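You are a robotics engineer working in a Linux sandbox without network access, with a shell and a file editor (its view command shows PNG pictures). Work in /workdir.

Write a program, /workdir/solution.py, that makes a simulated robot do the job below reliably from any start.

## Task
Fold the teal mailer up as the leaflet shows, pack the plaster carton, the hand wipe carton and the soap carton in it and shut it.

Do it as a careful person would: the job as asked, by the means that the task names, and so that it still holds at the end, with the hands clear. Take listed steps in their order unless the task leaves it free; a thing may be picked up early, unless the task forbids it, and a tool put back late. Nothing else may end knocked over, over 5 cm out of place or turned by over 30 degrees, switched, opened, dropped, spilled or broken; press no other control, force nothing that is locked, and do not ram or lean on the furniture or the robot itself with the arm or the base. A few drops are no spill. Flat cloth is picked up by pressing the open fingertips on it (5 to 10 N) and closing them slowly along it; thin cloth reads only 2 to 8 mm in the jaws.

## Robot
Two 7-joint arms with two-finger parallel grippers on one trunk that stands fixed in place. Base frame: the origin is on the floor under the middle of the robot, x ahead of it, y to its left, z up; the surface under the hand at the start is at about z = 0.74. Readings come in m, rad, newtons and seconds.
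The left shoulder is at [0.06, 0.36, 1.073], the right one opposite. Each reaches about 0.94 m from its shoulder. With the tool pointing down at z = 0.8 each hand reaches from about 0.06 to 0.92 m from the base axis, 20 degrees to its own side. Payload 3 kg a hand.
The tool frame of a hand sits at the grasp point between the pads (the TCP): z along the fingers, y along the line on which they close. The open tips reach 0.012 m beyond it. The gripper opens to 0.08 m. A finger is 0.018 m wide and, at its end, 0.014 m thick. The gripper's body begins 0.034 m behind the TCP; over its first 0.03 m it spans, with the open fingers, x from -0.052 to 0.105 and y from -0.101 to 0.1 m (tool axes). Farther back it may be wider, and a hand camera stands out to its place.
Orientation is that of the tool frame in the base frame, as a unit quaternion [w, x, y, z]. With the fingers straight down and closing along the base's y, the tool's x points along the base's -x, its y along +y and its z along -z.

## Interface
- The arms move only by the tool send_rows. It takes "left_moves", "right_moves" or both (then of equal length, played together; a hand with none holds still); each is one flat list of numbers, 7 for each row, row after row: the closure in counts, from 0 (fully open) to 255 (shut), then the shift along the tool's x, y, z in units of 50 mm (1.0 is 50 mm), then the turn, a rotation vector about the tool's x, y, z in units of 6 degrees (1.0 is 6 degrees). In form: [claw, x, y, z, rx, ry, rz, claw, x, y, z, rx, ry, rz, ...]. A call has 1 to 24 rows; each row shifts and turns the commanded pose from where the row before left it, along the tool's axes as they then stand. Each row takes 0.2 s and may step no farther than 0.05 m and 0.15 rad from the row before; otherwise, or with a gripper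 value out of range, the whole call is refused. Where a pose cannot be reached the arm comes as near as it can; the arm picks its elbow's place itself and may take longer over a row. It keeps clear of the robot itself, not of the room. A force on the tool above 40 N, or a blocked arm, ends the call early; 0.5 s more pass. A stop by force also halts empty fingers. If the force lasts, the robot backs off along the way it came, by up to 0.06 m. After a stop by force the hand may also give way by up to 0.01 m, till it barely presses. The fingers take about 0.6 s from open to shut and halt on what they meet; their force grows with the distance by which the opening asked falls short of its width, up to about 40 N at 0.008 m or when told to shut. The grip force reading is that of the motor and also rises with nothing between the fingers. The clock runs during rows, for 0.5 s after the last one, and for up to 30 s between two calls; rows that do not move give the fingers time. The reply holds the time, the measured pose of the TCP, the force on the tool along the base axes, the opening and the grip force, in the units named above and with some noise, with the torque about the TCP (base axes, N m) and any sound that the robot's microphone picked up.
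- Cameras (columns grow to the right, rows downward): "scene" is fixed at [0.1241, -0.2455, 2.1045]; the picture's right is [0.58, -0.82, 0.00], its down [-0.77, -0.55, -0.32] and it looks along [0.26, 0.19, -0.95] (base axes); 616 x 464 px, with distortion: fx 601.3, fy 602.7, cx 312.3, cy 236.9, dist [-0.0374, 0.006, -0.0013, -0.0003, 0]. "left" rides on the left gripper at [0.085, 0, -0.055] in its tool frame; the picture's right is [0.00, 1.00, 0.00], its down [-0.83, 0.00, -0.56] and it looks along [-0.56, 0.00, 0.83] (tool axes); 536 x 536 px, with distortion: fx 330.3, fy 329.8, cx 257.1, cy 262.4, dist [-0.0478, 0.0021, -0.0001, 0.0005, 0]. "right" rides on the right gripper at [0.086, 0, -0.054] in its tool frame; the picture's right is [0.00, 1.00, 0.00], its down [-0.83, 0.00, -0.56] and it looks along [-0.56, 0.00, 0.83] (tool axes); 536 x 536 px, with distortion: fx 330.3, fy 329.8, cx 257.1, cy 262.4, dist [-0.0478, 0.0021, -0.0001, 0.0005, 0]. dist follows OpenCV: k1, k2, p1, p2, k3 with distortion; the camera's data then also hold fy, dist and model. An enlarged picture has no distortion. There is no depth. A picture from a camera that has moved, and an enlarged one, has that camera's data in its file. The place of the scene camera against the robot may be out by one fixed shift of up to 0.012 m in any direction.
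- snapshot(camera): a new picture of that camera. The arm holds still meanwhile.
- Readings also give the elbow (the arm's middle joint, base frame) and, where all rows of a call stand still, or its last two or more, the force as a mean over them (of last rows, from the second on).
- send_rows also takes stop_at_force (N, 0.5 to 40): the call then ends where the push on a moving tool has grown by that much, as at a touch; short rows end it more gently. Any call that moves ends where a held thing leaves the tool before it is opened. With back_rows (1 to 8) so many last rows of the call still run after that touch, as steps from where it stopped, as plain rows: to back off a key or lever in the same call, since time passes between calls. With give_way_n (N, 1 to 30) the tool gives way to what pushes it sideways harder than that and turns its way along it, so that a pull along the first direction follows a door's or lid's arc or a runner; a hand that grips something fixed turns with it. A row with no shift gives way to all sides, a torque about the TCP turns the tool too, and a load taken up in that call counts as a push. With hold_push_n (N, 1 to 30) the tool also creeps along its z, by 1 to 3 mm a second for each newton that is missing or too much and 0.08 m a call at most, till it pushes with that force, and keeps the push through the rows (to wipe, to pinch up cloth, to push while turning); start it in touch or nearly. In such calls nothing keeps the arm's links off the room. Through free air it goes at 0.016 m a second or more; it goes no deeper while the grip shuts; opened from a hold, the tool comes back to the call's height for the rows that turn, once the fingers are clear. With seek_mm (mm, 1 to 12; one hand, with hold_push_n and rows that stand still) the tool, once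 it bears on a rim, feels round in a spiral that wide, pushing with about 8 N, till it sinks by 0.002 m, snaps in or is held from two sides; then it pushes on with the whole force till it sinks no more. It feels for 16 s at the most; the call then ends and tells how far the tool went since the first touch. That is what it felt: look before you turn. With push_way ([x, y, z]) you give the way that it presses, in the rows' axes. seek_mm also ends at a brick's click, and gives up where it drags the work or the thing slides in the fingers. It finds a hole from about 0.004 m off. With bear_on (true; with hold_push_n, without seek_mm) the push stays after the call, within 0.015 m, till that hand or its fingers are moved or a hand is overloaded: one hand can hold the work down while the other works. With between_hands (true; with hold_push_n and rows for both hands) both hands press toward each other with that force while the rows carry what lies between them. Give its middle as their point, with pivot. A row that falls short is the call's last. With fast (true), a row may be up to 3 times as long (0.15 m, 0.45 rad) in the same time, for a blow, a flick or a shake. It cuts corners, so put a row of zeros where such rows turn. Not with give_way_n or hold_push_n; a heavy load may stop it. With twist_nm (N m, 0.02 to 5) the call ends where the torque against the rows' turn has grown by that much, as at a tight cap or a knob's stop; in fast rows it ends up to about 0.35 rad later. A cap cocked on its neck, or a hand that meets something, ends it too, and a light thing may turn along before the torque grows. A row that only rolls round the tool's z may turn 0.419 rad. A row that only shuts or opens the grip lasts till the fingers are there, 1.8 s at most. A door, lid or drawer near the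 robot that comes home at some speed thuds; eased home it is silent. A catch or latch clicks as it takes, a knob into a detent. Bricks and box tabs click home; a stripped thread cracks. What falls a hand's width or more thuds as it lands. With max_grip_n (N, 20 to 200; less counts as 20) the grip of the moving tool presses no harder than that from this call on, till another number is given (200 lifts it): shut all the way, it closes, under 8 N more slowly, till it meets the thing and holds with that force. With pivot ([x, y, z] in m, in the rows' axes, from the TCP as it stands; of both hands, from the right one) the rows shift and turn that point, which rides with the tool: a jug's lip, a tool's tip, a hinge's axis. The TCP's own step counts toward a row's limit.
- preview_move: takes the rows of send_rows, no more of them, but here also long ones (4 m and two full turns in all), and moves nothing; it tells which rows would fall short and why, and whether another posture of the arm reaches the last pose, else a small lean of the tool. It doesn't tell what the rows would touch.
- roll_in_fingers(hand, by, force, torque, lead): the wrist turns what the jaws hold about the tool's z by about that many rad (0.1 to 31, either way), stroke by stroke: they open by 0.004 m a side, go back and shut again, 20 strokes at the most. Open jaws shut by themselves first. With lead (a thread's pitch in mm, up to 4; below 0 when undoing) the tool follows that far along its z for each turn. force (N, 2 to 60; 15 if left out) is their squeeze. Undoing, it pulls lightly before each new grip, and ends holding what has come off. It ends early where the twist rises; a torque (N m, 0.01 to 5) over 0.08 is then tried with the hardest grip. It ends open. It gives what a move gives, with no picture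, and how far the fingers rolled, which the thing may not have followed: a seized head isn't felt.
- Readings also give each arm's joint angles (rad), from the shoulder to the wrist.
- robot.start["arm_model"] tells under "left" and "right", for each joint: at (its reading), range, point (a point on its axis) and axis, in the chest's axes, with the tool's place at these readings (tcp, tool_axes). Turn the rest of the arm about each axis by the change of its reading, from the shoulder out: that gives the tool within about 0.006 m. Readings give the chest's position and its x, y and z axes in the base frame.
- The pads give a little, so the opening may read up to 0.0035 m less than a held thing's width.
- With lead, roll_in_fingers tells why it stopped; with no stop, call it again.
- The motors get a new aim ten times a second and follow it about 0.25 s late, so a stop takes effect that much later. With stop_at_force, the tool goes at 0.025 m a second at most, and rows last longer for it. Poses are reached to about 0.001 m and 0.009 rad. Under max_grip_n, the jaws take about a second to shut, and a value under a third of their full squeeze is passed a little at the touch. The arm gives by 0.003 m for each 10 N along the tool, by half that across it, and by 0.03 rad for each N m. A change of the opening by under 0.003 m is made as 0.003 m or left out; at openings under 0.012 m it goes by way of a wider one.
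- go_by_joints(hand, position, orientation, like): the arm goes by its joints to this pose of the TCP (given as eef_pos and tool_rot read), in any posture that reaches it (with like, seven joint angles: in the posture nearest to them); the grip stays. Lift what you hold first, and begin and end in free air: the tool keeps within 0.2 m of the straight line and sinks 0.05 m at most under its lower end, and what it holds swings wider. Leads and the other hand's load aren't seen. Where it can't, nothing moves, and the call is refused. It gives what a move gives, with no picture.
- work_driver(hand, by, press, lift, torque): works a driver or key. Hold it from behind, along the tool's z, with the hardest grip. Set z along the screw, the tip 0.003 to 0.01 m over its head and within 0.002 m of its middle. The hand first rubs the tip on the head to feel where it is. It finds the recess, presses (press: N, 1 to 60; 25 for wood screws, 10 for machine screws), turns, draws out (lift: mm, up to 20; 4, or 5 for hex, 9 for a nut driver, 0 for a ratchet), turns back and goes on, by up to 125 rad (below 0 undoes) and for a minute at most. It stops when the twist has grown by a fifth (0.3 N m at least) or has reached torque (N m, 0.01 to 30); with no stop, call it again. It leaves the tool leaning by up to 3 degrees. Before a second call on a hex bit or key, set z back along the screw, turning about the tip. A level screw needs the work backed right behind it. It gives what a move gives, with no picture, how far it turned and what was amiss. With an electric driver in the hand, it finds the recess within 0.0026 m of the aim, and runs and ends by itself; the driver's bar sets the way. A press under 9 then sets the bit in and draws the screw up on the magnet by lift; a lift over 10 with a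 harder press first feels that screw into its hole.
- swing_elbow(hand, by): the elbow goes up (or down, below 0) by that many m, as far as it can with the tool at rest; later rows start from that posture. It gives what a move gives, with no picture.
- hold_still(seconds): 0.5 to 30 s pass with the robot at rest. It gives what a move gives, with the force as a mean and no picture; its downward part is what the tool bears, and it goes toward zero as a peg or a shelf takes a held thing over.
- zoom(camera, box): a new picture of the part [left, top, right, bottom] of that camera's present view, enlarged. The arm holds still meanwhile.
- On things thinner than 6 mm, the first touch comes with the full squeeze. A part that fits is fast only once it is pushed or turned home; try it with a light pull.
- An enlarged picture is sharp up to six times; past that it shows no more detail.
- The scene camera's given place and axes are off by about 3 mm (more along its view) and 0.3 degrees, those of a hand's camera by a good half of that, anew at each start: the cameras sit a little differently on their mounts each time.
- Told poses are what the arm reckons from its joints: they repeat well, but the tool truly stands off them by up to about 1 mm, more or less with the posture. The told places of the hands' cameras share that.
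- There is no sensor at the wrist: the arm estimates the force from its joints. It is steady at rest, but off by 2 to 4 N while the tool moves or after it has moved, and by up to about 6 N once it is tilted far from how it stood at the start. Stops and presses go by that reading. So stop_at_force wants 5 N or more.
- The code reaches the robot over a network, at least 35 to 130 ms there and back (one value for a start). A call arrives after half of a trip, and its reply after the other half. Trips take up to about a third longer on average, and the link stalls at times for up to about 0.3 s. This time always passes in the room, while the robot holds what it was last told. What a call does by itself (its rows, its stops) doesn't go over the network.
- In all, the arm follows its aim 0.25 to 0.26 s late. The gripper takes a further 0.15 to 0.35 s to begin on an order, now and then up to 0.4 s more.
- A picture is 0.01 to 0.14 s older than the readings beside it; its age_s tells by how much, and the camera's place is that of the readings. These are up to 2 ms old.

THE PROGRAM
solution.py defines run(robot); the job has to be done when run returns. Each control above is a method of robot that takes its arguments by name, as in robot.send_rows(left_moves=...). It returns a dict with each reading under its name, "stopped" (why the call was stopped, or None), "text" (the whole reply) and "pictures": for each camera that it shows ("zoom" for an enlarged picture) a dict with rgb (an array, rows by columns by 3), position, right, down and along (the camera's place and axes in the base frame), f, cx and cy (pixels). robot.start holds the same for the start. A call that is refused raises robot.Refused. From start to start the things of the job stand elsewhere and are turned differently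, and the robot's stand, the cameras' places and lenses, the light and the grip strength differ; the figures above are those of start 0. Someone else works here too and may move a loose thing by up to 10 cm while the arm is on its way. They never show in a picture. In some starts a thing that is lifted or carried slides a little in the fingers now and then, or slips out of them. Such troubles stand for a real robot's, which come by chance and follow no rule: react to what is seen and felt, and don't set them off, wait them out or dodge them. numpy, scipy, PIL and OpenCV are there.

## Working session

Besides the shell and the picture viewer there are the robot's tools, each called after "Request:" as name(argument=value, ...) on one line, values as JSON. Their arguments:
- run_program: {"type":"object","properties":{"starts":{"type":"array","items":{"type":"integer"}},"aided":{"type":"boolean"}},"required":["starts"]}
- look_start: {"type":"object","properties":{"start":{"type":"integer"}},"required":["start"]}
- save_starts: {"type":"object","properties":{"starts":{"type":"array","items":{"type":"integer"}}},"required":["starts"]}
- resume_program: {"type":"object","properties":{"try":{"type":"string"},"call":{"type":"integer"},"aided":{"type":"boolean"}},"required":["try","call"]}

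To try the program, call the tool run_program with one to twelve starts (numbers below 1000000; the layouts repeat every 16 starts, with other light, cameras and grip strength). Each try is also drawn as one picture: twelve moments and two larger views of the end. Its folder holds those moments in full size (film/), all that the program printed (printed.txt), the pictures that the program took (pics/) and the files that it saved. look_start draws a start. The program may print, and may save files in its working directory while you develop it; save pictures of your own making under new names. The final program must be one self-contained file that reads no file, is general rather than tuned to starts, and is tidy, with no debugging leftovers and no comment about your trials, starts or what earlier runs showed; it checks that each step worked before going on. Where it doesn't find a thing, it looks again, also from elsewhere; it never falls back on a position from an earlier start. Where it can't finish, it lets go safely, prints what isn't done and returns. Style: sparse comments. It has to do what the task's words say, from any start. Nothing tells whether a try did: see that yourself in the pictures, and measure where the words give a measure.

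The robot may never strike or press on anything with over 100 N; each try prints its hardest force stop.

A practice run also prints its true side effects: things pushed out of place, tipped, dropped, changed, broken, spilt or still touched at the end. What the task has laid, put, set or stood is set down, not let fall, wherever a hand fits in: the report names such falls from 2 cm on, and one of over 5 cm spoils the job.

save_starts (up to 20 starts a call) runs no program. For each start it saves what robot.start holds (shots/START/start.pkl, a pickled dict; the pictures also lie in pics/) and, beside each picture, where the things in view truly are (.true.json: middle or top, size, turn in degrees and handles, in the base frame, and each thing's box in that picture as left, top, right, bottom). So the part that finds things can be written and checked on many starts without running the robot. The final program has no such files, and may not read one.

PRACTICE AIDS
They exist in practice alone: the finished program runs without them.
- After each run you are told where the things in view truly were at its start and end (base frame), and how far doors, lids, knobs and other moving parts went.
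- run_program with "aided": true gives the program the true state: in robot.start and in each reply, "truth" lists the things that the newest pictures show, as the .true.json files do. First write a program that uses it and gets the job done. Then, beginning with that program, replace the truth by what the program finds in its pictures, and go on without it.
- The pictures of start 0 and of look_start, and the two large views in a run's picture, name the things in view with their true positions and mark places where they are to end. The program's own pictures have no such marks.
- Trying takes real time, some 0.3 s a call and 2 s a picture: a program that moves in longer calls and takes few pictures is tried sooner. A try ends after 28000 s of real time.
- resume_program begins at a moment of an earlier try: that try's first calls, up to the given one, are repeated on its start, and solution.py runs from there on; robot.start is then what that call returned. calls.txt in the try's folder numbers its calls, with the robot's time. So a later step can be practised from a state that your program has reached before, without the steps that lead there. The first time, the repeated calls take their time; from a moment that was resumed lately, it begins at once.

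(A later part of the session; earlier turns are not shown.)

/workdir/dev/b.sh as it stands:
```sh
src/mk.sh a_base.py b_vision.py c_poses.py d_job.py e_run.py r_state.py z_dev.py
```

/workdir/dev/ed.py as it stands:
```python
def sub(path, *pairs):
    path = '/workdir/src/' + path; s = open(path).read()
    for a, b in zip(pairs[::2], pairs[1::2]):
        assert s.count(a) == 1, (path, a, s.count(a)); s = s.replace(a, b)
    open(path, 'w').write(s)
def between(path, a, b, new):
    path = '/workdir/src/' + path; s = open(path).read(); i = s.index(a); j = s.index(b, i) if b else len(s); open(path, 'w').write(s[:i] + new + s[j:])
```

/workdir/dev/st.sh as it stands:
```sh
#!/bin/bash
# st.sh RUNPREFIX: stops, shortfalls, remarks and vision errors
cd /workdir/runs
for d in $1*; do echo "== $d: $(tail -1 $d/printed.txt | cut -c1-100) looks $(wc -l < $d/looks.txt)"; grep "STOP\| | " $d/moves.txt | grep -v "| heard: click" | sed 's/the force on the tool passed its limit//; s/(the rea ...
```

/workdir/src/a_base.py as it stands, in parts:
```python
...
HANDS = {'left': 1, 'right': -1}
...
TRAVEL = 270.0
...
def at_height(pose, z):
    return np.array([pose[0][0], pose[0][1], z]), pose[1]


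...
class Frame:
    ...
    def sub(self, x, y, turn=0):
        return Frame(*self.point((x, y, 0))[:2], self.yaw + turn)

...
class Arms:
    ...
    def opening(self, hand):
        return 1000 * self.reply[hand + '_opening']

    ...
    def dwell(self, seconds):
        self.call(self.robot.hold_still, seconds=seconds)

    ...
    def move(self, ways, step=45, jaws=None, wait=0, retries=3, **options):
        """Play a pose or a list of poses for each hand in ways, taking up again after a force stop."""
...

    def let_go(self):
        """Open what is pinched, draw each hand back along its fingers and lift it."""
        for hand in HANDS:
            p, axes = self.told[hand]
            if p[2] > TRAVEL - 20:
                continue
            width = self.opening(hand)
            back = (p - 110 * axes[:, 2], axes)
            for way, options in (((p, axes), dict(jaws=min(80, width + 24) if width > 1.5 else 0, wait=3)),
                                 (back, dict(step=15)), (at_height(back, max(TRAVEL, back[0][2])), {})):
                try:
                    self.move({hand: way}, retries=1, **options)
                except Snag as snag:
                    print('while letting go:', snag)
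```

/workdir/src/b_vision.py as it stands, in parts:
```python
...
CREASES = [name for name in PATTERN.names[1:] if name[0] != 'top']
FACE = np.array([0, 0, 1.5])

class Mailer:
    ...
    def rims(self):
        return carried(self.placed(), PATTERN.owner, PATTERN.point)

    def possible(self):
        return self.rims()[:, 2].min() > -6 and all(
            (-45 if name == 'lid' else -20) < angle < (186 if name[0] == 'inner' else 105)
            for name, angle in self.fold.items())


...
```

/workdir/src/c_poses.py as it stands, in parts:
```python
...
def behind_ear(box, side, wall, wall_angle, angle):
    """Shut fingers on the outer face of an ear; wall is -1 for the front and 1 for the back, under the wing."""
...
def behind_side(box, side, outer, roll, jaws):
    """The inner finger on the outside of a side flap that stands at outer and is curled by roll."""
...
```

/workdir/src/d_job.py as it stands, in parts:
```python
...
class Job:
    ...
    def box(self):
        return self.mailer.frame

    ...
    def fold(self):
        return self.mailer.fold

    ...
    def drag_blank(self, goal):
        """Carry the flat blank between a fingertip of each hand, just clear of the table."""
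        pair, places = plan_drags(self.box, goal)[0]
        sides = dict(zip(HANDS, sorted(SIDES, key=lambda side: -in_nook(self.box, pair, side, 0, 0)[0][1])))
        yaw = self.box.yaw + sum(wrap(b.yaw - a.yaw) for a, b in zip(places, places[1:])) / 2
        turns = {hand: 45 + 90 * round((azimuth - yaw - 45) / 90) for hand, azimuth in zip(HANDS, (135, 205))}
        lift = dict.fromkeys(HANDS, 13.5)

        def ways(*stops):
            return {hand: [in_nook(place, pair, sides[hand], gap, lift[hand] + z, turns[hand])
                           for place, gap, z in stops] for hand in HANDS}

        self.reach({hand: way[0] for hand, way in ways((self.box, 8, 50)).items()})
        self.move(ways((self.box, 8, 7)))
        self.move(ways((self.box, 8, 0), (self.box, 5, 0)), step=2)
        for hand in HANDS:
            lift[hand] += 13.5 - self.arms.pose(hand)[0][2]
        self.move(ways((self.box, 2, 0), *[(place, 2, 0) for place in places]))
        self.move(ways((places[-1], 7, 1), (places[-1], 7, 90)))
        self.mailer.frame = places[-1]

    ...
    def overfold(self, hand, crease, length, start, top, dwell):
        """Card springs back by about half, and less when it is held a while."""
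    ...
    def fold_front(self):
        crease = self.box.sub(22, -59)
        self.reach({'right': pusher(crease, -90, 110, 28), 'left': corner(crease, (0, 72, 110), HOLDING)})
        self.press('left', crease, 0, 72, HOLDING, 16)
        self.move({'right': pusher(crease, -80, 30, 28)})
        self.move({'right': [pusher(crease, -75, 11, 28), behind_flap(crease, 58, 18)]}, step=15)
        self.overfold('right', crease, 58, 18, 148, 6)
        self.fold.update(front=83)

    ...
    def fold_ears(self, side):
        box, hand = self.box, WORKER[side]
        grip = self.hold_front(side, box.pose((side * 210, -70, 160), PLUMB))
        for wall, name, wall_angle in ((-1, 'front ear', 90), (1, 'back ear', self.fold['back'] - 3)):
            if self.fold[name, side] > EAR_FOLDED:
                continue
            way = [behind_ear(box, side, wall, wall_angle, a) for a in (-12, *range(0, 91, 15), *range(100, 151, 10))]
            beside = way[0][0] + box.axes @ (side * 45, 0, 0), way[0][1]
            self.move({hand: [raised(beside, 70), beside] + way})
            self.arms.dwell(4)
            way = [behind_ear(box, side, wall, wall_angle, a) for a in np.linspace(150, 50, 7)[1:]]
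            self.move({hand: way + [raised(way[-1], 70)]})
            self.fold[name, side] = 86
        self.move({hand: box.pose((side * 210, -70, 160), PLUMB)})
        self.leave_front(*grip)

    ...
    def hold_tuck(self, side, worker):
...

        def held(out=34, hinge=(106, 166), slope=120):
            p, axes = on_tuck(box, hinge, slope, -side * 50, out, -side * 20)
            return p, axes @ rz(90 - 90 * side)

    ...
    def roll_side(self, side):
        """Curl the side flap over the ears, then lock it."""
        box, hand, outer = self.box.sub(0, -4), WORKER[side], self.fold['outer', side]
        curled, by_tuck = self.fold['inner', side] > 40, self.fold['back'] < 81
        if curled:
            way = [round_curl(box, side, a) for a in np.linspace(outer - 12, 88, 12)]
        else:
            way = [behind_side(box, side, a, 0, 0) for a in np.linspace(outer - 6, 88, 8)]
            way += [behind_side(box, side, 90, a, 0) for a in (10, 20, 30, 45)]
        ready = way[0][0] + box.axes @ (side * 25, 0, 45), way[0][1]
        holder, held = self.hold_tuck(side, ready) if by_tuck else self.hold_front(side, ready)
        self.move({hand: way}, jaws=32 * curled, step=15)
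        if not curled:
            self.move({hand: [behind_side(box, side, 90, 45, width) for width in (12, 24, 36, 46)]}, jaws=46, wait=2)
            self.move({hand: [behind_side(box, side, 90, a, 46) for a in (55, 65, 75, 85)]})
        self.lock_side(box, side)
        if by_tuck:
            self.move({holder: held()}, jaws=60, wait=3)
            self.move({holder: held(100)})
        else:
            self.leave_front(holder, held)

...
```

```bash
cd /workdir; python3 - <<'E'
import sys; sys.path.insert(0,'dev')
from ed import *
sub('d_job.py', "self.overfold('right', crease, 58, 18, 148, 6)\n        self.fold.update(front=83)", "self.overfold('right', crease, 58, 18, 154, 6)\n        self.fold.update(front=87)",
"hinge=(106, 166), slope=120)", "hinge=(104, 166), slope=125)",
"""            way = [behind_side(box, side, a, 0, 0) for a in np.linspace(outer - 6, 88, 8)]
            way += [behind_side(box, side, 90, a, 0) for a in (10, 20, 30, 45)]
""", """            way = [behind_side(box, side, a, 0, 0) for a in np.linspace(outer - 6, 64, 5)]
""",
"""            self.move({hand: [behind_side(box, side, 90, 45, width) for width in (12, 24, 36, 46)]}, jaws=46, wait=2)
            self.move({hand: [behind_side(box, side, 90, a, 46) for a in (55, 65, 75, 85)]})
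""", """            self.move({hand: [behind_side(box, side, 64, 0, width) for width in (12, 24, 36, 46)]}, jaws=46, wait=2)
            self.move({hand: [behind_side(box, side, a, 0, 46) for a in (72, 80, 88)]
                       + [behind_side(box, side, 90, a, 46) for a in (10, 20, 30, 45, 55, 65, 75, 85)]}, step=15)
""",
"""        self.move(ways((self.box, 2, 0), *[(place, 2, 0) for place in places]))
""", """        self.move(ways((self.box, 2, 0), *[(place, 2, 0) for place in places]), step=7, retries=0)
""", "lift = dict.fromkeys(HANDS, 13.5)", "lift = dict.fromkeys(HANDS, 13.3)", "lift[hand] += 13.5 -", "lift[hand] += 13.3 -")
between('a_base.py', "    def let_go(self", None, '''    def let_go(self):
        """Open what is pinched, draw each hand back along its fingers and lift it."""
        for hand in HANDS:
            if self.told[hand][0][2] > TRAVEL - 20:
                continue
            try:
                self.dwell(1)
                if self.opening(hand) > 1.5:
                    self.move({hand: self.told[hand]}, jaws=min(80, self.opening(hand) + 24), wait=3)
                p, axes = self.told[hand]
                back = p - 110 * axes[:, 2], axes
                self.move({hand: [back, at_height(back, max(TRAVEL, back[0][2]))]}, step=15)
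            except Snag as snag:
                print('while letting go:', snag)
''')
E
sh dev/b.sh
```

```text
(no output)
```

Request:
run_program(starts=[1,4,10], aided=true)

```text
start 1: the program ran to its end; ended at 614 s after 278 calls; force stops 1, the hardest at 40 N; side effects: none; picture: runs/080_start1/film.png
truly, at the start (base frame, m): teal mailer middle [0.543, -0.048, 0.741], turned 116.0 degrees; plaster carton middle [0.426, -0.449, 0.748], turned -25.0 degrees; teal mailer inside top [0.539, -0.05, 0.743], turned 116.0 degrees; hand wipe carton middle [0.558, -0.341, 0.748], turned 172.0 degrees; soap carton middle [0.393, 0.213, 0.748], turned -142.0 degrees; teal mailer left lid wing middle [0.433, -0.224, 0.741], turned to 0.0 degrees (shut 90.0, open 0.0); teal mailer right back ear middle [0.411, 0.026, 0.741], turned to 0.0 degrees (shut 90.0, open 0.0); teal mailer right outer wall middle [0.487, 0.069, 0.741], turned to -0.0 degrees (shut 90.0, open 0.0); teal mailer right wall top middle [0.473, 0.098, 0.741], turned to 0.0 degrees (shut 90.0, open 0.0); teal mailer right lid wing middle [0.337, -0.024, 0.741], turned to 0.0 degrees (shut 90.0, open 0.0); teal mailer right inner wall middle [0.459, 0.127, 0.741], turned to 0.0 degrees (shut 90.0, open 0.0); teal mailer left back ear middle [0.519, -0.197, 0.741], turned to 0.0 degrees (shut 90.0, open 0.0); teal mailer back wall middle [0.464, -0.086, 0.741], turned to -0.0 degrees (shut 90.0, open 0.0); teal mailer lid middle [0.386, -0.124, 0.741], turned to -0.0 degrees (shut 90.0, open 0.0); teal mailer right front ear middle [0.568, 0.101, 0.741], turned to -0.0 degrees (shut 90.0, open 0.0); teal mailer left inner wall middle [0.627, -0.223, 0.741], turned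 to 0.0 degrees (shut 90.0, open 0.0)
truly, at the end (base frame, m): teal mailer middle [0.532, -0.109, 0.741], turned -89.0 degrees; plaster carton middle [0.426, -0.449, 0.748], turned -25.0 degrees; teal mailer inside top [0.536, -0.109, 0.743], turned -89.0 degrees; hand wipe carton middle [0.584, -0.375, 0.748], turned -180.0 degrees; soap carton middle [0.393, 0.213, 0.748], turned -142.0 degrees; teal mailer left lid wing middle [0.659, 0.004, 0.832], turned to 0.1 degrees (shut 90.0, open 0.0); teal mailer right lid wing middle [0.663, -0.218, 0.832], turned to 0.1 degrees (shut 90.0, open 0.0); teal mailer tuck flap middle [0.71, -0.106, 0.893], turned to 33.1 degrees (shut 90.0, open 0.0); teal mailer right back ear middle [0.582, -0.209, 0.778], turned to 84.0 degrees (shut 90.0, open 0.0); teal mailer lid middle [0.66, -0.107, 0.831], turned to -22.3 degrees (shut 90.0, open 0.0); teal mailer left back ear middle [0.601, 0.015, 0.766], turned to -0.1 degrees (shut 90.0, open 0.0); teal mailer left front ear middle [0.463, 0.012, 0.769], turned to -14.3 degrees (shut 90.0, open 0.0); teal mailer right front ear middle [0.46, -0.231, 0.768], turned to -31.0 degrees (shut 90.0, open 0.0); teal mailer right outer wall middle [0.534, -0.239, 0.742], turned to 0.0 degrees (shut 90.0, open 0.0); teal mailer left outer wall middle [0.53, 0.02, 0.742], turned to 0.3 degrees (shut 90.0, open 0.0); teal mailer right wall top middle [0.535, -0.272, 0.742], turned to -0.1 degrees (shut 90.0, open 0.0)
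truly, parts that move: teal mailer left lid wing turns from 90 (shut) to 0 (open) degrees: 0 at the start, 0 to 0.1 on the way, 0.1 at the end; teal mailer right back ear turns from 90 (shut) to 0 (open) degrees: 0 at the start, 0 to 147.8 on the way, 84 at the end; teal mailer right outer wall turns from 90 (shut) to 0 (open) degrees: -0 at the start, -0 to 1.8 on the way, 0 at the end; teal mailer right wall top turns from 90 (shut) to 0 (open) degrees: 0 at the start, -0.1 to 0 on the way, -0.1 at the end; teal mailer right lid wing turns from 90 (shut) to 0 (open) degrees: 0 at the start, 0 to 0.1 on the way, 0.1 at the end; teal mailer right inner wall turns from 90 (shut) to 0 (open) degrees: 0 at the start, 0 to 0.2 on the way, 0.1 at the end; teal mailer left back ear turns from 90 (shut) to 0 (open) degrees: 0 at the start, -0.1 to 0.1 on the way, -0.1 at the end; teal mailer back wall turns from 90 (shut) to 0 (open) degrees: -0 at the start, -0.3 to 132 on the way, 63.4 at the end
trouble: folding the right ears in
trouble: folding the right ears in
trouble: folding the right ears in
not done: folding the mailer up, packing the cartons, shutting the mailer

start 4: the program ran to its end; ended at 577 s after 264 calls; force stops 0; side effects: none; picture: runs/080_start4/film.png
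truly, at the start (base frame, m): teal mailer middle [0.492, -0.251, 0.741], turned -71.0 degrees; plaster carton middle [0.437, -0.51, 0.748], turned -141.0 degrees; teal mailer inside top [0.496, -0.25, 0.743], turned -71.0 degrees; hand wipe carton middle [0.335, -0.358, 0.748], turned 128.0 degrees; soap carton middle [0.343, 0.065, 0.748], turned 94.0 degrees; teal mailer left back ear middle [0.534, -0.106, 0.741], turned to 0.0 degrees (shut 90.0, open 0.0); teal mailer left lid wing middle [0.622, -0.09, 0.741], turned to 0.0 degrees (shut 90.0, open 0.0); teal mailer left outer wall middle [0.45, -0.128, 0.741], turned to -0.0 degrees (shut 90.0, open 0.0); teal mailer left wall top middle [0.44, -0.098, 0.741], turned to 0.0 degrees (shut 90.0, open 0.0); teal mailer left inner wall middle [0.429, -0.068, 0.741], turned to 0.0 degrees (shut 90.0, open 0.0); teal mailer back wall middle [0.576, -0.223, 0.741], turned to -0.0 degrees (shut 90.0, open 0.0); teal mailer lid middle [0.657, -0.195, 0.741], turned to -0.0 degrees (shut 90.0, open 0.0); teal mailer left front ear middle [0.37, -0.163, 0.741], turned to -0.0 degrees (shut 90.0, open 0.0); teal mailer tuck flap middle [0.736, -0.168, 0.741], turned to -0.0 degrees (shut 90.0, open 0.0); teal mailer front wall middle [0.409, -0.28, 0.741], turned to 0.0 degrees (shut 90.0, open 0.0); teal mailer right back ear middle [0.614, -0.34, 0.741], turned to 0.0 degrees (shut 90.0, open 0.0)
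truly, at the end (base frame, m): teal mailer middle [0.526, -0.111, 0.741], turned -91.0 degrees; plaster carton middle [0.437, -0.51, 0.748], turned -141.0 degrees; teal mailer inside top [0.53, -0.111, 0.743], turned -91.0 degrees; hand wipe carton middle [0.335, -0.358, 0.748], turned 128.0 degrees; soap carton middle [0.69, 0.188, 0.748], turned 180.0 degrees; teal mailer right lid wing middle [0.653, -0.223, 0.833], turned to 0.1 degrees (shut 90.0, open 0.0); teal mailer left lid wing middle [0.655, -0.001, 0.833], turned to 0.1 degrees (shut 90.0, open 0.0); teal mailer tuck flap middle [0.701, -0.113, 0.896], turned to 33.7 degrees (shut 90.0, open 0.0); teal mailer lid middle [0.653, -0.112, 0.832], turned to -21.0 degrees (shut 90.0, open 0.0); teal mailer right back ear middle [0.573, -0.212, 0.778], turned to 83.5 degrees (shut 90.0, open 0.0); teal mailer left back ear middle [0.599, 0.012, 0.766], turned to -0.1 degrees (shut 90.0, open 0.0); teal mailer left front ear middle [0.461, 0.013, 0.769], turned to -12.6 degrees (shut 90.0, open 0.0); teal mailer right front ear middle [0.439, -0.213, 0.767], turned to -76.9 degrees (shut 90.0, open 0.0); teal mailer left outer wall middle [0.528, 0.019, 0.742], turned to 0.3 degrees (shut 90.0, open 0.0); teal mailer right outer wall middle [0.525, -0.241, 0.742], turned to 0.1 degrees (shut 90.0, open 0.0); teal mailer left wall top middle [0.528, 0.052, 0.742], turned to -0.1 degrees (shut 90.0, open 0.0)
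truly, parts that move: teal mailer left back ear turns from 90 (shut) to 0 (open) degrees: 0 at the start, -0.1 to 0.1 on the way, -0.1 at the end; teal mailer left lid wing turns from 90 (shut) to 0 (open) degrees: 0 at the start, 0 to 0.1 on the way, 0.1 at the end; teal mailer left outer wall turns from 90 (shut) to 0 (open) degrees: -0 at the start, -0 to 1.7 on the way, 0.3 at the end; teal mailer left wall top turns from 90 (shut) to 0 (open) degrees: 0 at the start, -0.1 to 0 on the way, -0.1 at the end; teal mailer left inner wall turns from 90 (shut) to 0 (open) degrees: 0 at the start, 0 to 0.1 on the way, 0.1 at the end; teal mailer back wall turns from 90 (shut) to 0 (open) degrees: -0 at the start, -0.3 to 130 on the way, 63.6 at the end; teal mailer lid turns from 90 (shut) to 0 (open) degrees: -0 at the start, -44.3 to 5.8 on the way, -21 at the end; teal mailer left front ear turns from 90 (shut) to 0 (open) degrees: -0 at the start, -28.2 to 0.1 on the way, -12.6 at the end
trouble: folding the right ears in
trouble: folding the right ears in
trouble: folding the right ears in
not done: folding the mailer up, packing the cartons, shutting the mailer

start 10: the program ran to its end; ended at 658 s after 311 calls; force stops 2, the hardest at 42 N; side effects: none; picture: runs/080_start10/film.png
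truly, at the start (base frame, m): teal mailer middle [0.51, 0.03, 0.741], turned -59.0 degrees; plaster carton middle [0.722, -0.198, 0.748], turned -153.0 degrees; teal mailer inside top [0.514, 0.032, 0.743], turned -59.0 degrees; hand wipe carton middle [0.451, -0.237, 0.748], turned -57.0 degrees; soap carton middle [0.539, 0.354, 0.748], turned -158.0 degrees; teal mailer left lid wing middle [0.604, 0.215, 0.741], turned to 0.0 degrees (shut 90.0, open 0.0); teal mailer left back ear middle [0.521, 0.181, 0.741], turned to 0.0 degrees (shut 90.0, open 0.0); teal mailer lid middle [0.66, 0.12, 0.741], turned to -0.0 degrees (shut 90.0, open 0.0); teal mailer back wall middle [0.586, 0.075, 0.741], turned to -0.0 degrees (shut 90.0, open 0.0); teal mailer right inner wall middle [0.61, -0.137, 0.741], turned to 0.0 degrees (shut 90.0, open 0.0); teal mailer left outer wall middle [0.444, 0.142, 0.741], turned to -0.0 degrees (shut 90.0, open 0.0); teal mailer left wall top middle [0.427, 0.17, 0.741], turned to 0.0 degrees (shut 90.0, open 0.0); teal mailer left inner wall middle [0.411, 0.197, 0.741], turned to 0.0 degrees (shut 90.0, open 0.0); teal mailer tuck flap middle [0.731, 0.162, 0.741], turned to -0.0 degrees (shut 90.0, open 0.0); teal mailer right wall top middle [0.593, -0.109, 0.741], turned to 0.0 degrees (shut 90.0, open 0.0); teal mailer right front ear middle [0.499, -0.12, 0.741], turned to -0.0 degrees (shut 90.0, open 0.0)
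truly, at the end (base frame, m): teal mailer middle [0.516, -0.034, 0.741], turned -86.0 degrees; plaster carton middle [0.688, -0.328, 0.748], turned -180.0 degrees; teal mailer inside top [0.52, -0.033, 0.743], turned -86.0 degrees; hand wipe carton middle [0.449, -0.373, 0.748], turned 0.0 degrees; soap carton middle [0.539, 0.354, 0.748], turned -158.0 degrees; teal mailer left lid wing middle [0.634, 0.086, 0.834], turned to 0.1 degrees (shut 90.0, open 0.0); teal mailer tuck flap middle [0.69, -0.021, 0.897], turned to 31.8 degrees (shut 90.0, open 0.0); teal mailer right lid wing middle [0.65, -0.135, 0.834], turned to 0.1 degrees (shut 90.0, open 0.0); teal mailer lid middle [0.641, -0.024, 0.833], turned to -22.0 degrees (shut 90.0, open 0.0); teal mailer left back ear middle [0.556, 0.069, 0.778], turned to 85.3 degrees (shut 90.0, open 0.0); teal mailer right back ear middle [0.571, -0.131, 0.778], turned to 82.8 degrees (shut 90.0, open 0.0); teal mailer right front ear middle [0.489, -0.135, 0.771], turned to 87.1 degrees (shut 90.0, open 0.0); teal mailer left front ear middle [0.424, 0.068, 0.768], turned to -65.6 degrees (shut 90.0, open 0.0); teal mailer right outer wall middle [0.526, -0.163, 0.742], turned to 0.1 degrees (shut 90.0, open 0.0); teal mailer right wall top middle [0.528, -0.196, 0.742], turned to -0.1 degrees (shut 90.0, open 0.0); teal mailer left outer wall middle [0.506, 0.096, 0.742], turned to 0.1 degrees (shut 90.0, open 0.0)
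truly, parts that move: teal mailer left lid wing turns from 90 (shut) to 0 (open) degrees: 0 at the start, 0 to 0.1 on the way, 0.1 at the end; teal mailer left back ear turns from 90 (shut) to 0 (open) degrees: 0 at the start, 0 to 149 on the way, 85.3 at the end; teal mailer lid turns from 90 (shut) to 0 (open) degrees: -0 at the start, -45.9 to 5.6 on the way, -22 at the end; teal mailer back wall turns from 90 (shut) to 0 (open) degrees: -0 at the start, -0.3 to 132.6 on the way, 65.1 at the end; teal mailer right inner wall turns from 90 (shut) to 0 (open) degrees: 0 at the start, 0 to 0.1 on the way, 0 at the end; teal mailer left outer wall turns from 90 (shut) to 0 (open) degrees: -0 at the start, -0 to 1.5 on the way, 0.1 at the end; teal mailer left wall top turns from 90 (shut) to 0 (open) degrees: 0 at the start, 0 to 0 on the way, -0 at the end; teal mailer left inner wall turns from 90 (shut) to 0 (open) degrees: 0 at the start, 0 to 0 on the way, -0 at the end
laying the blank ready: stopped in row 11 (left hand): the force on the tool passed its limit at 40 N (the readings are from after the stop); the commanded pose is now the measured one
trouble: folding the left ears in
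trouble: folding the left ears in
trouble: folding the left ears in
not done: folding the mailer up, packing the cartons, shutting the mailer
```

```bash
cd /workdir/runs; ../dev/st.sh 080; cut -c1-130 080_start4/looks.txt | head -12; grep "fold_front\|overfold" 080_start4/moves.txt | tail -7 | cut -c1-190;  grep "fold_front\|overfold" 079_start5/moves.txt | tail -3 | cut -c1-190; grep "fold_ears" 080_start4/moves.txt | head -4 | cut -c1-190
```

```text
== 080_start1: not done: folding the mailer up, packing the cartons, shutting the mailer looks 20
106 t219 hoist:1052 l[ 51 248  35] e2.4 F[2 1 2] o3 r[-51 -35  17] e6.0 F[-3  1  2] o9 T=65 M[2 1] 0 t0 STOP stopped in row 1 (right hand):  at 40 N 
look@174 t381 (528 -110 -89.8)  q0.93 5s ERR [-0.6  0.2] -0.1 lo-5
look@188 t414 (527 -111 -89.9)  q0.93 5s ERR [-1.1  0.1] -0.1 lo-5
look@191 t420 (527 -111 -89.9)  q0.93 2s ERR [-0.8  0. ] -0.1 lo-5
look@278 t614 (532 -109 -88.9) ri=6 li=11 q0.93 5s ERR [-0.6  0. ] -0.0 lo-5
== 080_start10: not done: folding the mailer up, packing the cartons, shutting the mailer looks 22
50 t81 drag_blank:968 l[-119  -94   13] e37.0 F[0 0 0] o0 r[255 -85  14] e79.1 F[-1  0  0] o0  M[ 66 -89] 25 t0 STOP stopped in row 11 (left hand):  at 40 N 
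178 t361 fold_ears:1128 l[-97 -17  46] e21.2 F[-10   0   0] o8 r[ 65 -57  41] e15.3 F[11  0 -2] o7 lfe=-112 F=92 B=65 M[34 10] -16 t0 STOP stopped in row 19 (left hand):  at 42 N 
look@193 t392 (527 -39 -88.1) lfe=11 lbe=85 q0.91 6s ERR [ 0.6 -0. ] 0.3 lfe+77
look@207 t426 (525 -38 -87.8) ri=-0 lfe=16 q0.92 6s ERR [ 0.8 -0.1] 0.2 lfe+81
look@221 t458 (521 -38 -87.2)  q0.91 5s ERR [0.6 0.3] 0.2 lfe+81
look@224 t465 (521 -38 -87.2)  q0.92 3s ERR [0.5 0.3] 0.2 lfe+80
look@238 t495 (518 -37 -86.8) lfe=19 q0.91 4s ERR [0.8 0.1] 0.2 lfe+85
look@252 t526 (516 -37 -86.1)  q0.91 5s ERR [ 0.7 -0. ] 0.2 lfe+87
look@266 t558 (516 -36 -85.9) lfe=15 q0.92 5s ERR [0.5 0.6] 0.2 lfe+81
look@269 t563 (515 -36 -85.9)  q0.91 2s ERR [0.3 0.4] 0.1 lfe+80
look@283 t593 (515 -36 -85.6) lfe=18 li=4 q0.91 5s ERR [0.4 0.2] 0.4 lfe+84
look@297 t625 (516 -35 -85.6) lfe=21 q0.91 6s ERR [0.7 0.1] 0.2 lfe+87
look@311 t658 (517 -34 -85.5)  q0.90 6s ERR [0.7 0.2] 0.3 lfe+87
== 080_start4: not done: folding the mailer up, packing the cartons, shutting the mailer looks 19
look@145 t303 (528 -109 -90.1) B=64 rfe=11 rbe=84 ri=3 q0.91 5s ERR [-0.3  0.1] 0.1 rfe+88
look@160 t337 (527 -108 -90.1)  q0.91 6s ERR [-0.1  0.3] 0.0 rfe+89
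look@174 t369 (526 -109 -90.6) li=3 q0.91 6s ERR [-0.6  0.2] -0.2 rfe+88
look@177 t376 (526 -108 -90.5)  q0.90 3s ERR [-0.6  0.2] -0.2 rfe+88
look@191 t407 (526 -109 -91.0)  q0.91 6s ERR [-0.3 -0.3] 0.1 rfe+88
look@205 t440 (526 -109 -90.9)  q0.91 5s ERR [0. 0.] 0.0 rfe+88
look@219 t473 (526 -109 -90.7)  q0.90 6s ERR [ 0.1 -0.1] -0.1 rfe+91
look@222 t480 (526 -109 -90.7)  q0.90 3s ERR [ 0.  -0.1] -0.1 rfe+89
look@236 t510 (526 -110 -90.7)  q0.90 6s ERR [-0.1 -0.1] 0.1 rfe+90
look@250 t544 (526 -110 -90.7) li=6 q0.91 6s ERR [-0.6  0.2] -0.0 rfe+89
look@264 t577 (526 -111 -90.6)  q0.91 3s ERR [-0.4  0.2] 0.1 rfe+88
look@29 t42 (492 -251 289.0)  q0.95 2s ERR [-0.1  0.1] 0.1 
look@40 t75 (505 -159 339.4)  q0.95 5s ERR [0.6 0.5] 0.0 
look@59 t109 (506 -160 339.7) T=59 q0.95 3s ERR [0.5 0.8] 0.2 
look@74 t138 (505 -164 339.8) F=17 q0.95 4s ERR [0.5 0.2] 0.0 
look@88 t168 (506 -163 340.0) F=86 rfe=-13 lfe=-13 q0.96 4s ERR [0.5 0.7] 0.2 
look@103 t198 (506 -162 339.9) B=32 T=45 q0.94 6s ERR [0.5 0.4] 0.1 
look@116 t233 (507 -164 339.7) B=71 L=-21 T=33 q0.94 5s ERR [0.8 0.9] -0.1 
look@128 t258 (529 -111 -89.9) B=68 q0.92 5s ERR [-0.3  0.1] 0.1 
look@145 t303 (528 -109 -90.1) B=64 rfe=11 rbe=84 ri=3 q0.91 5s ERR [-0.3  0.1] 0.1 rfe+88
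look@160 t337 (527 -108 -90.1)  q0.91 6s ERR [-0.1  0.3] 0.0 rfe+89
look@174 t369 (526 -109 -90.6) li=3 q0.91 6s ERR [-0.6  0.2] -0.2 rfe+88
look@177 t376 (526 -108 -90.5)  q0.90 3s ERR [-0.6  0.2] -0.2 rfe+88
78 t147 fold_front:1072 l[ 9  9 18] e7.7 F[-5  1 14] o0 r[  35 -162  119] e1.6 F[ 2 -2  0] o0  M[0 0] -0 t0
79 t148 fold_front:1072 l[ 9  9 18] e8.6 F[-6  1 16] o0 r[  34 -162  119] e1.6 F[ 2 -2  0] o0  M[0 0] -0 t0
80 t149 fold_front:1073 l[10  9 18] e8.6 F[-4  1 15] o0 r[  36 -152   39] e2.0 F[ 1 -2  2] o0  M[ 0 -1] -0 t0
81 t151 fold_front:1074 l[10 10 18] e8.9 F[-4  1 15] o0 r[  36 -124   20] e2.9 F[  2 -12   3] o0 F=19 M[1 0] 0 t0
82 t155 overfold:989 l[10 10 18] e8.9 F[-2  0 14] o0 r[ 36 -35  36] e7.0 F[  2 -10  14] o0 F=145 rfe=-21 ro=0 lo=0 lfe=-21 M[1 0] 0 t0
83 t161 overfold:992 l[10 10 18] e8.9 F[-2  1 14] o0 r[ 36 -34  35] e5.5 F[ 3 -6 12] o0 F=147 rfe=-28 lfe=-28 M[1 0] 0 t0
84 t164 overfold:993 l[10 10 18] e8.9 F[-3  2 14] o0 r[  35 -132   53] e0.5 F[ 0 -1  0] o0 F=86 rfe=-13 lfe=-13 M[1 0] 0 t0
132 t223 overfold:989 l[11 10 18] e7.4 F[-4  5 16] o0 r[ 35 -37  38] e4.0 F[ 0 -9  8] o0 F=142 rfe=-14 ro=0 lo=0 lfe=-14 M[0 0] 0 t0
133 t229 overfold:992 l[11 10 18] e7.4 F[-4  4 16] o0 r[ 35 -36  37] e2.9 F[ 0 -7  7] o0 rfe=-19 lfe=-19 M[0 0] 0 t0
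134 t232 overfold:993 l[11 10 18] e7.4 F[-4  4 16] o0 r[  34 -131   53] e0.9 F[ 1 -4  0] o0 F=84 rfe=-7 lfe=-7 M[0 0] 0 t0
133 t276 fold_ears:1128 l[-58 -60  41] e8.3 F[-25  -7   7] o9 r[ 90 -21  49] e13.4 F[33  9  6] o0 rfe=-117 F=95 B=64 M[-33   8] 20 t0
134 t281 fold_ears:1129 l[-57 -58  41] e7.5 F[-22  -3   6] o9 r[ 86 -25  48] e8.0 F[24  1  3] o0 rfe=-140 M[-33  10] 21 t0
135 t283 fold_ears:1131 l[-49 -61  41] e2.9 F[-1 -1  3] o3 r[138 -43 119] e1.5 F[ 4  2 -1] o0 F=90 rfe=-77 M[-3 -2] 0 t0
136 t288 fold_ears:1128 l[-49 -60  41] e2.7 F[ 1 -2  2] o3 r[76 40 55] e1.5 F[3 0 2] o0 rbe=146 B=68 L=-21 M[-3 -1] 0 t0
```

```bash
cd /workdir; python3 - <<'E'
import sys; sys.path.insert(0,'dev')
from ed import *
sub('d_job.py', """            way = [behind_ear(box, side, wall, wall_angle, a) for a in (-12, *range(0, 91, 15), *range(100, 151, 10))]
            beside = way[0][0] + box.axes @ (side * 45, 0, 0), way[0][1]
""", """            start = min(self.fold[name, side], 0) - (12 if wall > 0 else 20)
            way = [behind_ear(box, side, wall, wall_angle, a) for a in (*np.arange(start, 91, 15), *range(100, 151, 10))]
            beside = way[0][0] + box.axes @ (side * 45 * (wall > 0), 0, 0), way[0][1]
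""", "self.fold.update(front=87)", "self.fold.update({'front': 86, ('front ear', 1): -12, ('front ear', -1): -12})")
sub('b_vision.py', """        return self.rims()[:, 2].min() > -6 and all(
            (-45 if name == 'lid' else -20) < angle < (186 if name[0] == 'inner' else 105)
            for name, angle in self.fold.items())""", """        return self.rims()[:, 2].min() > -6 and all(
            RANGES[name][0] < angle < RANGES[name][1] for name, angle in self.fold.items())""",
"FACE = np", """RANGES = {name: {'lid': (-45, 105), 'inner': (-20, 186), 'front ear': (-100, 105)}.get(
    name if isinstance(name, str) else name[0], (-20, 105)) for name in CREASES}
FACE = np""")
E
sh dev/b.sh; export OMP_NUM_THREADS=1; python3 dev/ev.py 080_4@140-165 080_10@190-210
```

```text
080_4@145 5s q0.93 tilt0 e[-0.3  0. ] 0.1 
080_4@160 4s q0.93 tilt0 e[-0.1  0.3] 0.0 
080_10@193 4s q0.93 tilt0 e[0.6 0.1] 0.3 li?0+7
080_10@207 6s q0.94 tilt0 e[ 0.8 -0. ] 0.2 
4 mean [0.22 0.1  0.16] rms [0.5  0.17 0.2 ] max [0.75 0.34 0.34]
```

Request:
run_program(starts=[1,4,10], aided=true)

```text
start 1: the program ran to its end; ended at 770 s after 372 calls; force stops 0; side effects: none; picture: runs/081_start1/film.png
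truly, at the start (base frame, m): teal mailer middle [0.543, -0.048, 0.741], turned 116.0 degrees; plaster carton middle [0.426, -0.449, 0.748], turned -25.0 degrees; teal mailer inside top [0.539, -0.05, 0.743], turned 116.0 degrees; hand wipe carton middle [0.558, -0.341, 0.748], turned 172.0 degrees; soap carton middle [0.393, 0.213, 0.748], turned -142.0 degrees; teal mailer left lid wing middle [0.433, -0.224, 0.741], turned to 0.0 degrees (shut 90.0, open 0.0); teal mailer right back ear middle [0.411, 0.026, 0.741], turned to 0.0 degrees (shut 90.0, open 0.0); teal mailer right outer wall middle [0.487, 0.069, 0.741], turned to -0.0 degrees (shut 90.0, open 0.0); teal mailer right wall top middle [0.473, 0.098, 0.741], turned to 0.0 degrees (shut 90.0, open 0.0); teal mailer right lid wing middle [0.337, -0.024, 0.741], turned to 0.0 degrees (shut 90.0, open 0.0); teal mailer right inner wall middle [0.459, 0.127, 0.741], turned to 0.0 degrees (shut 90.0, open 0.0); teal mailer left back ear middle [0.519, -0.197, 0.741], turned to 0.0 degrees (shut 90.0, open 0.0); teal mailer back wall middle [0.464, -0.086, 0.741], turned to -0.0 degrees (shut 90.0, open 0.0); teal mailer lid middle [0.386, -0.124, 0.741], turned to -0.0 degrees (shut 90.0, open 0.0); teal mailer right front ear middle [0.568, 0.101, 0.741], turned to -0.0 degrees (shut 90.0, open 0.0); teal mailer left inner wall middle [0.627, -0.223, 0.741], turned to 0.0 degrees (shut 90.0, open 0.0)
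truly, at the end (base frame, m): teal mailer middle [0.514, -0.028, 0.741], turned -20.0 degrees; teal mailer left wall top middle [0.422, 0.005, 0.8], turned to 88.3 degrees (shut 90.0, open 0.0); teal mailer lid middle [0.514, -0.028, 0.799], turned to 89.5 degrees (shut 90.0, open 0.0); teal mailer tuck flap middle [0.495, -0.081, 0.772], turned to 90.1 degrees (shut 90.0, open 0.0); teal mailer front wall middle [0.494, -0.084, 0.77], turned to 89.1 degrees (shut 90.0, open 0.0); teal mailer back wall middle [0.534, 0.027, 0.771], turned to 91.2 degrees (shut 90.0, open 0.0); teal mailer left back ear middle [0.433, 0.035, 0.769], turned to 89.5 degrees (shut 90.0, open 0.0); teal mailer right wall top middle [0.606, -0.062, 0.8], turned to 89.4 degrees (shut 90.0, open 0.0); teal mailer left lid wing middle [0.43, 0.001, 0.777], turned to 90.9 degrees (shut 90.0, open 0.0); teal mailer left inner wall middle [0.426, 0.004, 0.771], turned to 91.0 degrees (shut 90.0, open 0.0); teal mailer left outer wall middle [0.419, 0.006, 0.771], turned to 89.5 degrees (shut 90.0, open 0.0); teal mailer right lid wing middle [0.597, -0.059, 0.777], turned to 92.5 degrees (shut 90.0, open 0.0); teal mailer right inner wall middle [0.603, -0.06, 0.771], turned to 89.9 degrees (shut 90.0, open 0.0); teal mailer right outer wall middle [0.609, -0.063, 0.771], turned to 89.5 degrees (shut 90.0, open 0.0); mailer leaflet middle [0.863, -0.039, 0.873], turned -92.0 degrees
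truly, parts that move: teal mailer left lid wing turns from 90 (shut) to 0 (open) degrees: 0 at the start, 0 to 154.2 on the way, 90.9 at the end; teal mailer right back ear turns from 90 (shut) to 0 (open) degrees: 0 at the start, 0 to 149.3 on the way, 89.5 at the end; teal mailer right outer wall turns from 90 (shut) to 0 (open) degrees: -0 at the start, -0 to 90.4 on the way, 89.5 at the end; teal mailer right wall top turns from 90 (shut) to 0 (open) degrees: 0 at the start, -0.1 to 90.3 on the way, 89.4 at the end; teal mailer right lid wing turns from 90 (shut) to 0 (open) degrees: 0 at the start, 0 to 156.7 on the way, 92.5 at the end; teal mailer right inner wall turns from 90 (shut) to 0 (open) degrees: 0 at the start, 0 to 112 on the way, 89.9 at the end; teal mailer left back ear turns from 90 (shut) to 0 (open) degrees: 0 at the start, -0.1 to 146.8 on the way, 89.5 at the end; teal mailer back wall turns from 90 (shut) to 0 (open) degrees: -0 at the start, -0.4 to 129.4 on the way, 91.2 at the end
done

start 4: the program ran to its end; ended at 849 s after 410 calls; force stops 0; side effects: none; picture: runs/081_start4/film.png
truly, at the start (base frame, m): teal mailer middle [0.492, -0.251, 0.741], turned -71.0 degrees; plaster carton middle [0.437, -0.51, 0.748], turned -141.0 degrees; teal mailer inside top [0.496, -0.25, 0.743], turned -71.0 degrees; hand wipe carton middle [0.335, -0.358, 0.748], turned 128.0 degrees; soap carton middle [0.343, 0.065, 0.748], turned 94.0 degrees; teal mailer left back ear middle [0.534, -0.106, 0.741], turned to 0.0 degrees (shut 90.0, open 0.0); teal mailer left lid wing middle [0.622, -0.09, 0.741], turned to 0.0 degrees (shut 90.0, open 0.0); teal mailer left outer wall middle [0.45, -0.128, 0.741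], turned to -0.0 degrees (shut 90.0, open 0.0); teal mailer left wall top middle [0.44, -0.098, 0.741], turned to 0.0 degrees (shut 90.0, open 0.0); teal mailer left inner wall middle [0.429, -0.068, 0.741], turned to 0.0 degrees (shut 90.0, open 0.0); teal mailer back wall middle [0.576, -0.223, 0.741], turned to -0.0 degrees (shut 90.0, open 0.0); teal mailer lid middle [0.657, -0.195, 0.741], turned to -0.0 degrees (shut 90.0, open 0.0); teal mailer left front ear middle [0.37, -0.163, 0.741], turned to -0.0 degrees (shut 90.0, open 0.0); teal mailer tuck flap middle [0.736, -0.168, 0.741], turned to -0.0 degrees (shut 90.0, open 0.0); teal mailer front wall middle [0.409, -0.28, 0.741], turned to 0.0 degrees (shut 90.0, open 0.0); teal mailer right back ear middle [0.614, -0.34, 0.741], turned to 0.0 degrees (shut 90.0, open 0.0)
truly, at the end (base frame, m): teal mailer middle [0.532, -0.108, 0.741], turned -89.0 degrees; plaster carton middle [0.526, -0.067, 0.751], turned -179.0 degrees; teal mailer inside top [0.536, -0.108, 0.743], turned -89.0 degrees; hand wipe carton middle [0.335, -0.358, 0.748], turned 128.0 degrees; soap carton middle [0.69, 0.187, 0.748], turned -180.0 degrees; teal mailer tuck flap middle [0.623, -0.106, 0.93], turned to 43.6 degrees (shut 90.0, open 0.0); teal mailer left lid wing middle [0.611, 0.004, 0.854], turned to 0.5 degrees (shut 90.0, open 0.0); teal mailer right lid wing middle [0.615, -0.217, 0.854], turned to 0.5 degrees (shut 90.0, open 0.0); teal mailer lid middle [0.612, -0.107, 0.853], turned to -20.0 degrees (shut 90.0, open 0.0); teal mailer right wall top middle [0.534, -0.206, 0.8], turned to 87.6 degrees (shut 90.0, open 0.0); teal mailer left wall top middle [0.531, -0.01, 0.8], turned to 89.9 degrees (shut 90.0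, open 0.0); teal mailer right outer wall middle [0.534, -0.209, 0.771], turned to 89.5 degrees (shut 90.0, open 0.0); teal mailer right inner wall middle [0.534, -0.202, 0.771], turned to 91.7 degrees (shut 90.0, open 0.0); teal mailer left outer wall middle [0.531, -0.007, 0.771], turned to 89.5 degrees (shut 90.0, open 0.0); teal mailer left inner wall middle [0.531, -0.014, 0.771], turned to 89.3 degrees (shut 90.0, open 0.0); teal mailer right front ear middle [0.501, -0.206, 0.769], turned to 89.5 degrees (shut 90.0, open 0.0)
truly, parts that move: teal mailer left back ear turns from 90 (shut) to 0 (open) degrees: 0 at the start, 0 to 149.3 on the way, 89.5 at the end; teal mailer left lid wing turns from 90 (shut) to 0 (open) degrees: 0 at the start, 0 to 0.6 on the way, 0.5 at the end; teal mailer left outer wall turns from 90 (shut) to 0 (open) degrees: -0 at the start, -0 to 90.4 on the way, 89.5 at the end; teal mailer left wall top turns from 90 (shut) to 0 (open) degrees: 0 at the start, -0.1 to 99.3 on the way, 89.9 at the end; teal mailer left inner wall turns from 90 (shut) to 0 (open) degrees: 0 at the start, 0 to 105.9 on the way, 89.3 at the end; teal mailer back wall turns from 90 (shut) to 0 (open) degrees: -0 at the start, -0.2 to 132 on the way, 89.2 at the end; teal mailer lid turns from 90 (shut) to 0 (open) degrees: -0 at the start, -45 to 5.7 on the way, -20 at the end; teal mailer left front ear turns from 90 (shut) to 0 (open) degrees: -0 at the start, -27.9 to 147.6 on the way, 89.5 at the end
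packing the hand wipe carton: the right hand fell short
packing the hand wipe carton: the right hand fell short
packing the hand wipe carton: the right hand fell short
packing the hand wipe carton: the right hand fell short
trouble: packing the hand wipe carton
packing the hand wipe carton: the right hand fell short
packing the hand wipe carton: the right hand fell short
packing the hand wipe carton: the right hand fell short
packing the hand wipe carton: the right hand fell short
trouble: packing the hand wipe carton
packing the hand wipe carton: the right hand fell short
packing the hand wipe carton: the right hand fell short
packing the hand wipe carton: the right hand fell short
packing the hand wipe carton: the right hand fell short
trouble: packing the hand wipe carton
not done: packing the cartons, shutting the mailer

start 10: the program ran to its end; ended at 723 s after 374 calls; force stops 0; side effects: none; picture: runs/081_start10/film.png
truly, at the start (base frame, m): teal mailer middle [0.51, 0.03, 0.741], turned -59.0 degrees; plaster carton middle [0.722, -0.198, 0.748], turned -153.0 degrees; teal mailer inside top [0.514, 0.032, 0.743], turned -59.0 degrees; hand wipe carton middle [0.451, -0.237, 0.748], turned -57.0 degrees; soap carton middle [0.539, 0.354, 0.748], turned -158.0 degrees; teal mailer left lid wing middle [0.604, 0.215, 0.741], turned to 0.0 degrees (shut 90.0, open 0.0); teal mailer left back ear middle [0.521, 0.181, 0.741], turned to 0.0 degrees (shut 90.0, open 0.0); teal mailer lid middle [0.66, 0.12, 0.741], turned to -0.0 degrees (shut 90.0, open 0.0); teal mailer back wall middle [0.586, 0.075, 0.741], turned to -0.0 degrees (shut 90.0, open 0.0); teal mailer right inner wall middle [0.61, -0.137, 0.741], turned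 to 0.0 degrees (shut 90.0, open 0.0); teal mailer left outer wall middle [0.444, 0.142, 0.741], turned to -0.0 degrees (shut 90.0, open 0.0); teal mailer left wall top middle [0.427, 0.17, 0.741], turned to 0.0 degrees (shut 90.0, open 0.0); teal mailer left inner wall middle [0.411, 0.197, 0.741], turned to 0.0 degrees (shut 90.0, open 0.0); teal mailer tuck flap middle [0.731, 0.162, 0.741], turned to -0.0 degrees (shut 90.0, open 0.0); teal mailer right wall top middle [0.593, -0.109, 0.741], turned to 0.0 degrees (shut 90.0, open 0.0); teal mailer right front ear middle [0.499, -0.12, 0.741], turned to -0.0 degrees (shut 90.0, open 0.0)
truly, at the end (base frame, m): teal mailer middle [0.509, -0.032, 0.741], turned -20.0 degrees; teal mailer left wall top middle [0.417, 0.001, 0.799], turned to 90.5 degrees (shut 90.0, open 0.0); teal mailer lid middle [0.509, -0.032, 0.798], turned to 90.3 degrees (shut 90.0, open 0.0); teal mailer front wall middle [0.488, -0.088, 0.77], turned to 89.2 degrees (shut 90.0, open 0.0); teal mailer tuck flap middle [0.489, -0.085, 0.771], turned to 89.2 degrees (shut 90.0, open 0.0); teal mailer back wall middle [0.529, 0.023, 0.771], turned to 91.1 degrees (shut 90.0, open 0.0); teal mailer right wall top middle [0.6, -0.066, 0.8], turned to 88.6 degrees (shut 90.0, open 0.0); teal mailer left back ear middle [0.428, 0.032, 0.769], turned to 89.5 degrees (shut 90.0, open 0.0); teal mailer left lid wing middle [0.425, -0.002, 0.777], turned to 91.7 degrees (shut 90.0, open 0.0); teal mailer left inner wall middle [0.421, 0.0, 0.771], turned to 88.8 degrees (shut 90.0, open 0.0); teal mailer left outer wall middle [0.414, 0.003, 0.771], turned to 89.5 degrees (shut 90.0, open 0.0); teal mailer right lid wing middle [0.592, -0.063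, 0.777], turned to 92.2 degrees (shut 90.0, open 0.0); teal mailer right inner wall middle [0.597, -0.065, 0.771], turned to 90.7 degrees (shut 90.0, open 0.0); teal mailer right outer wall middle [0.604, -0.067, 0.771], turned to 89.5 degrees (shut 90.0, open 0.0)
truly, parts that move: teal mailer left lid wing turns from 90 (shut) to 0 (open) degrees: 0 at the start, 0 to 155.6 on the way, 91.7 at the end; teal mailer left back ear turns from 90 (shut) to 0 (open) degrees: 0 at the start, -0.1 to 149.8 on the way, 89.5 at the end; teal mailer lid turns from 90 (shut) to 0 (open) degrees: -0 at the start, -47.6 to 90.3 on the way, 90.3 at the end; teal mailer back wall turns from 90 (shut) to 0 (open) degrees: -0 at the start, -0.4 to 132.8 on the way, 91.1 at the end; teal mailer right inner wall turns from 90 (shut) to 0 (open) degrees: 0 at the start, 0 to 109.8 on the way, 90.7 at the end; teal mailer left outer wall turns from 90 (shut) to 0 (open) degrees: -0 at the start, -0 to 90.4 on the way, 89.5 at the end; teal mailer left wall top turns from 90 (shut) to 0 (open) degrees: 0 at the start, -0.1 to 99.3 on the way, 90.5 at the end; teal mailer left inner wall turns from 90 (shut) to 0 (open) degrees: 0 at the start, 0 to 108.3 on the way, 88.8 at the end
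done
```

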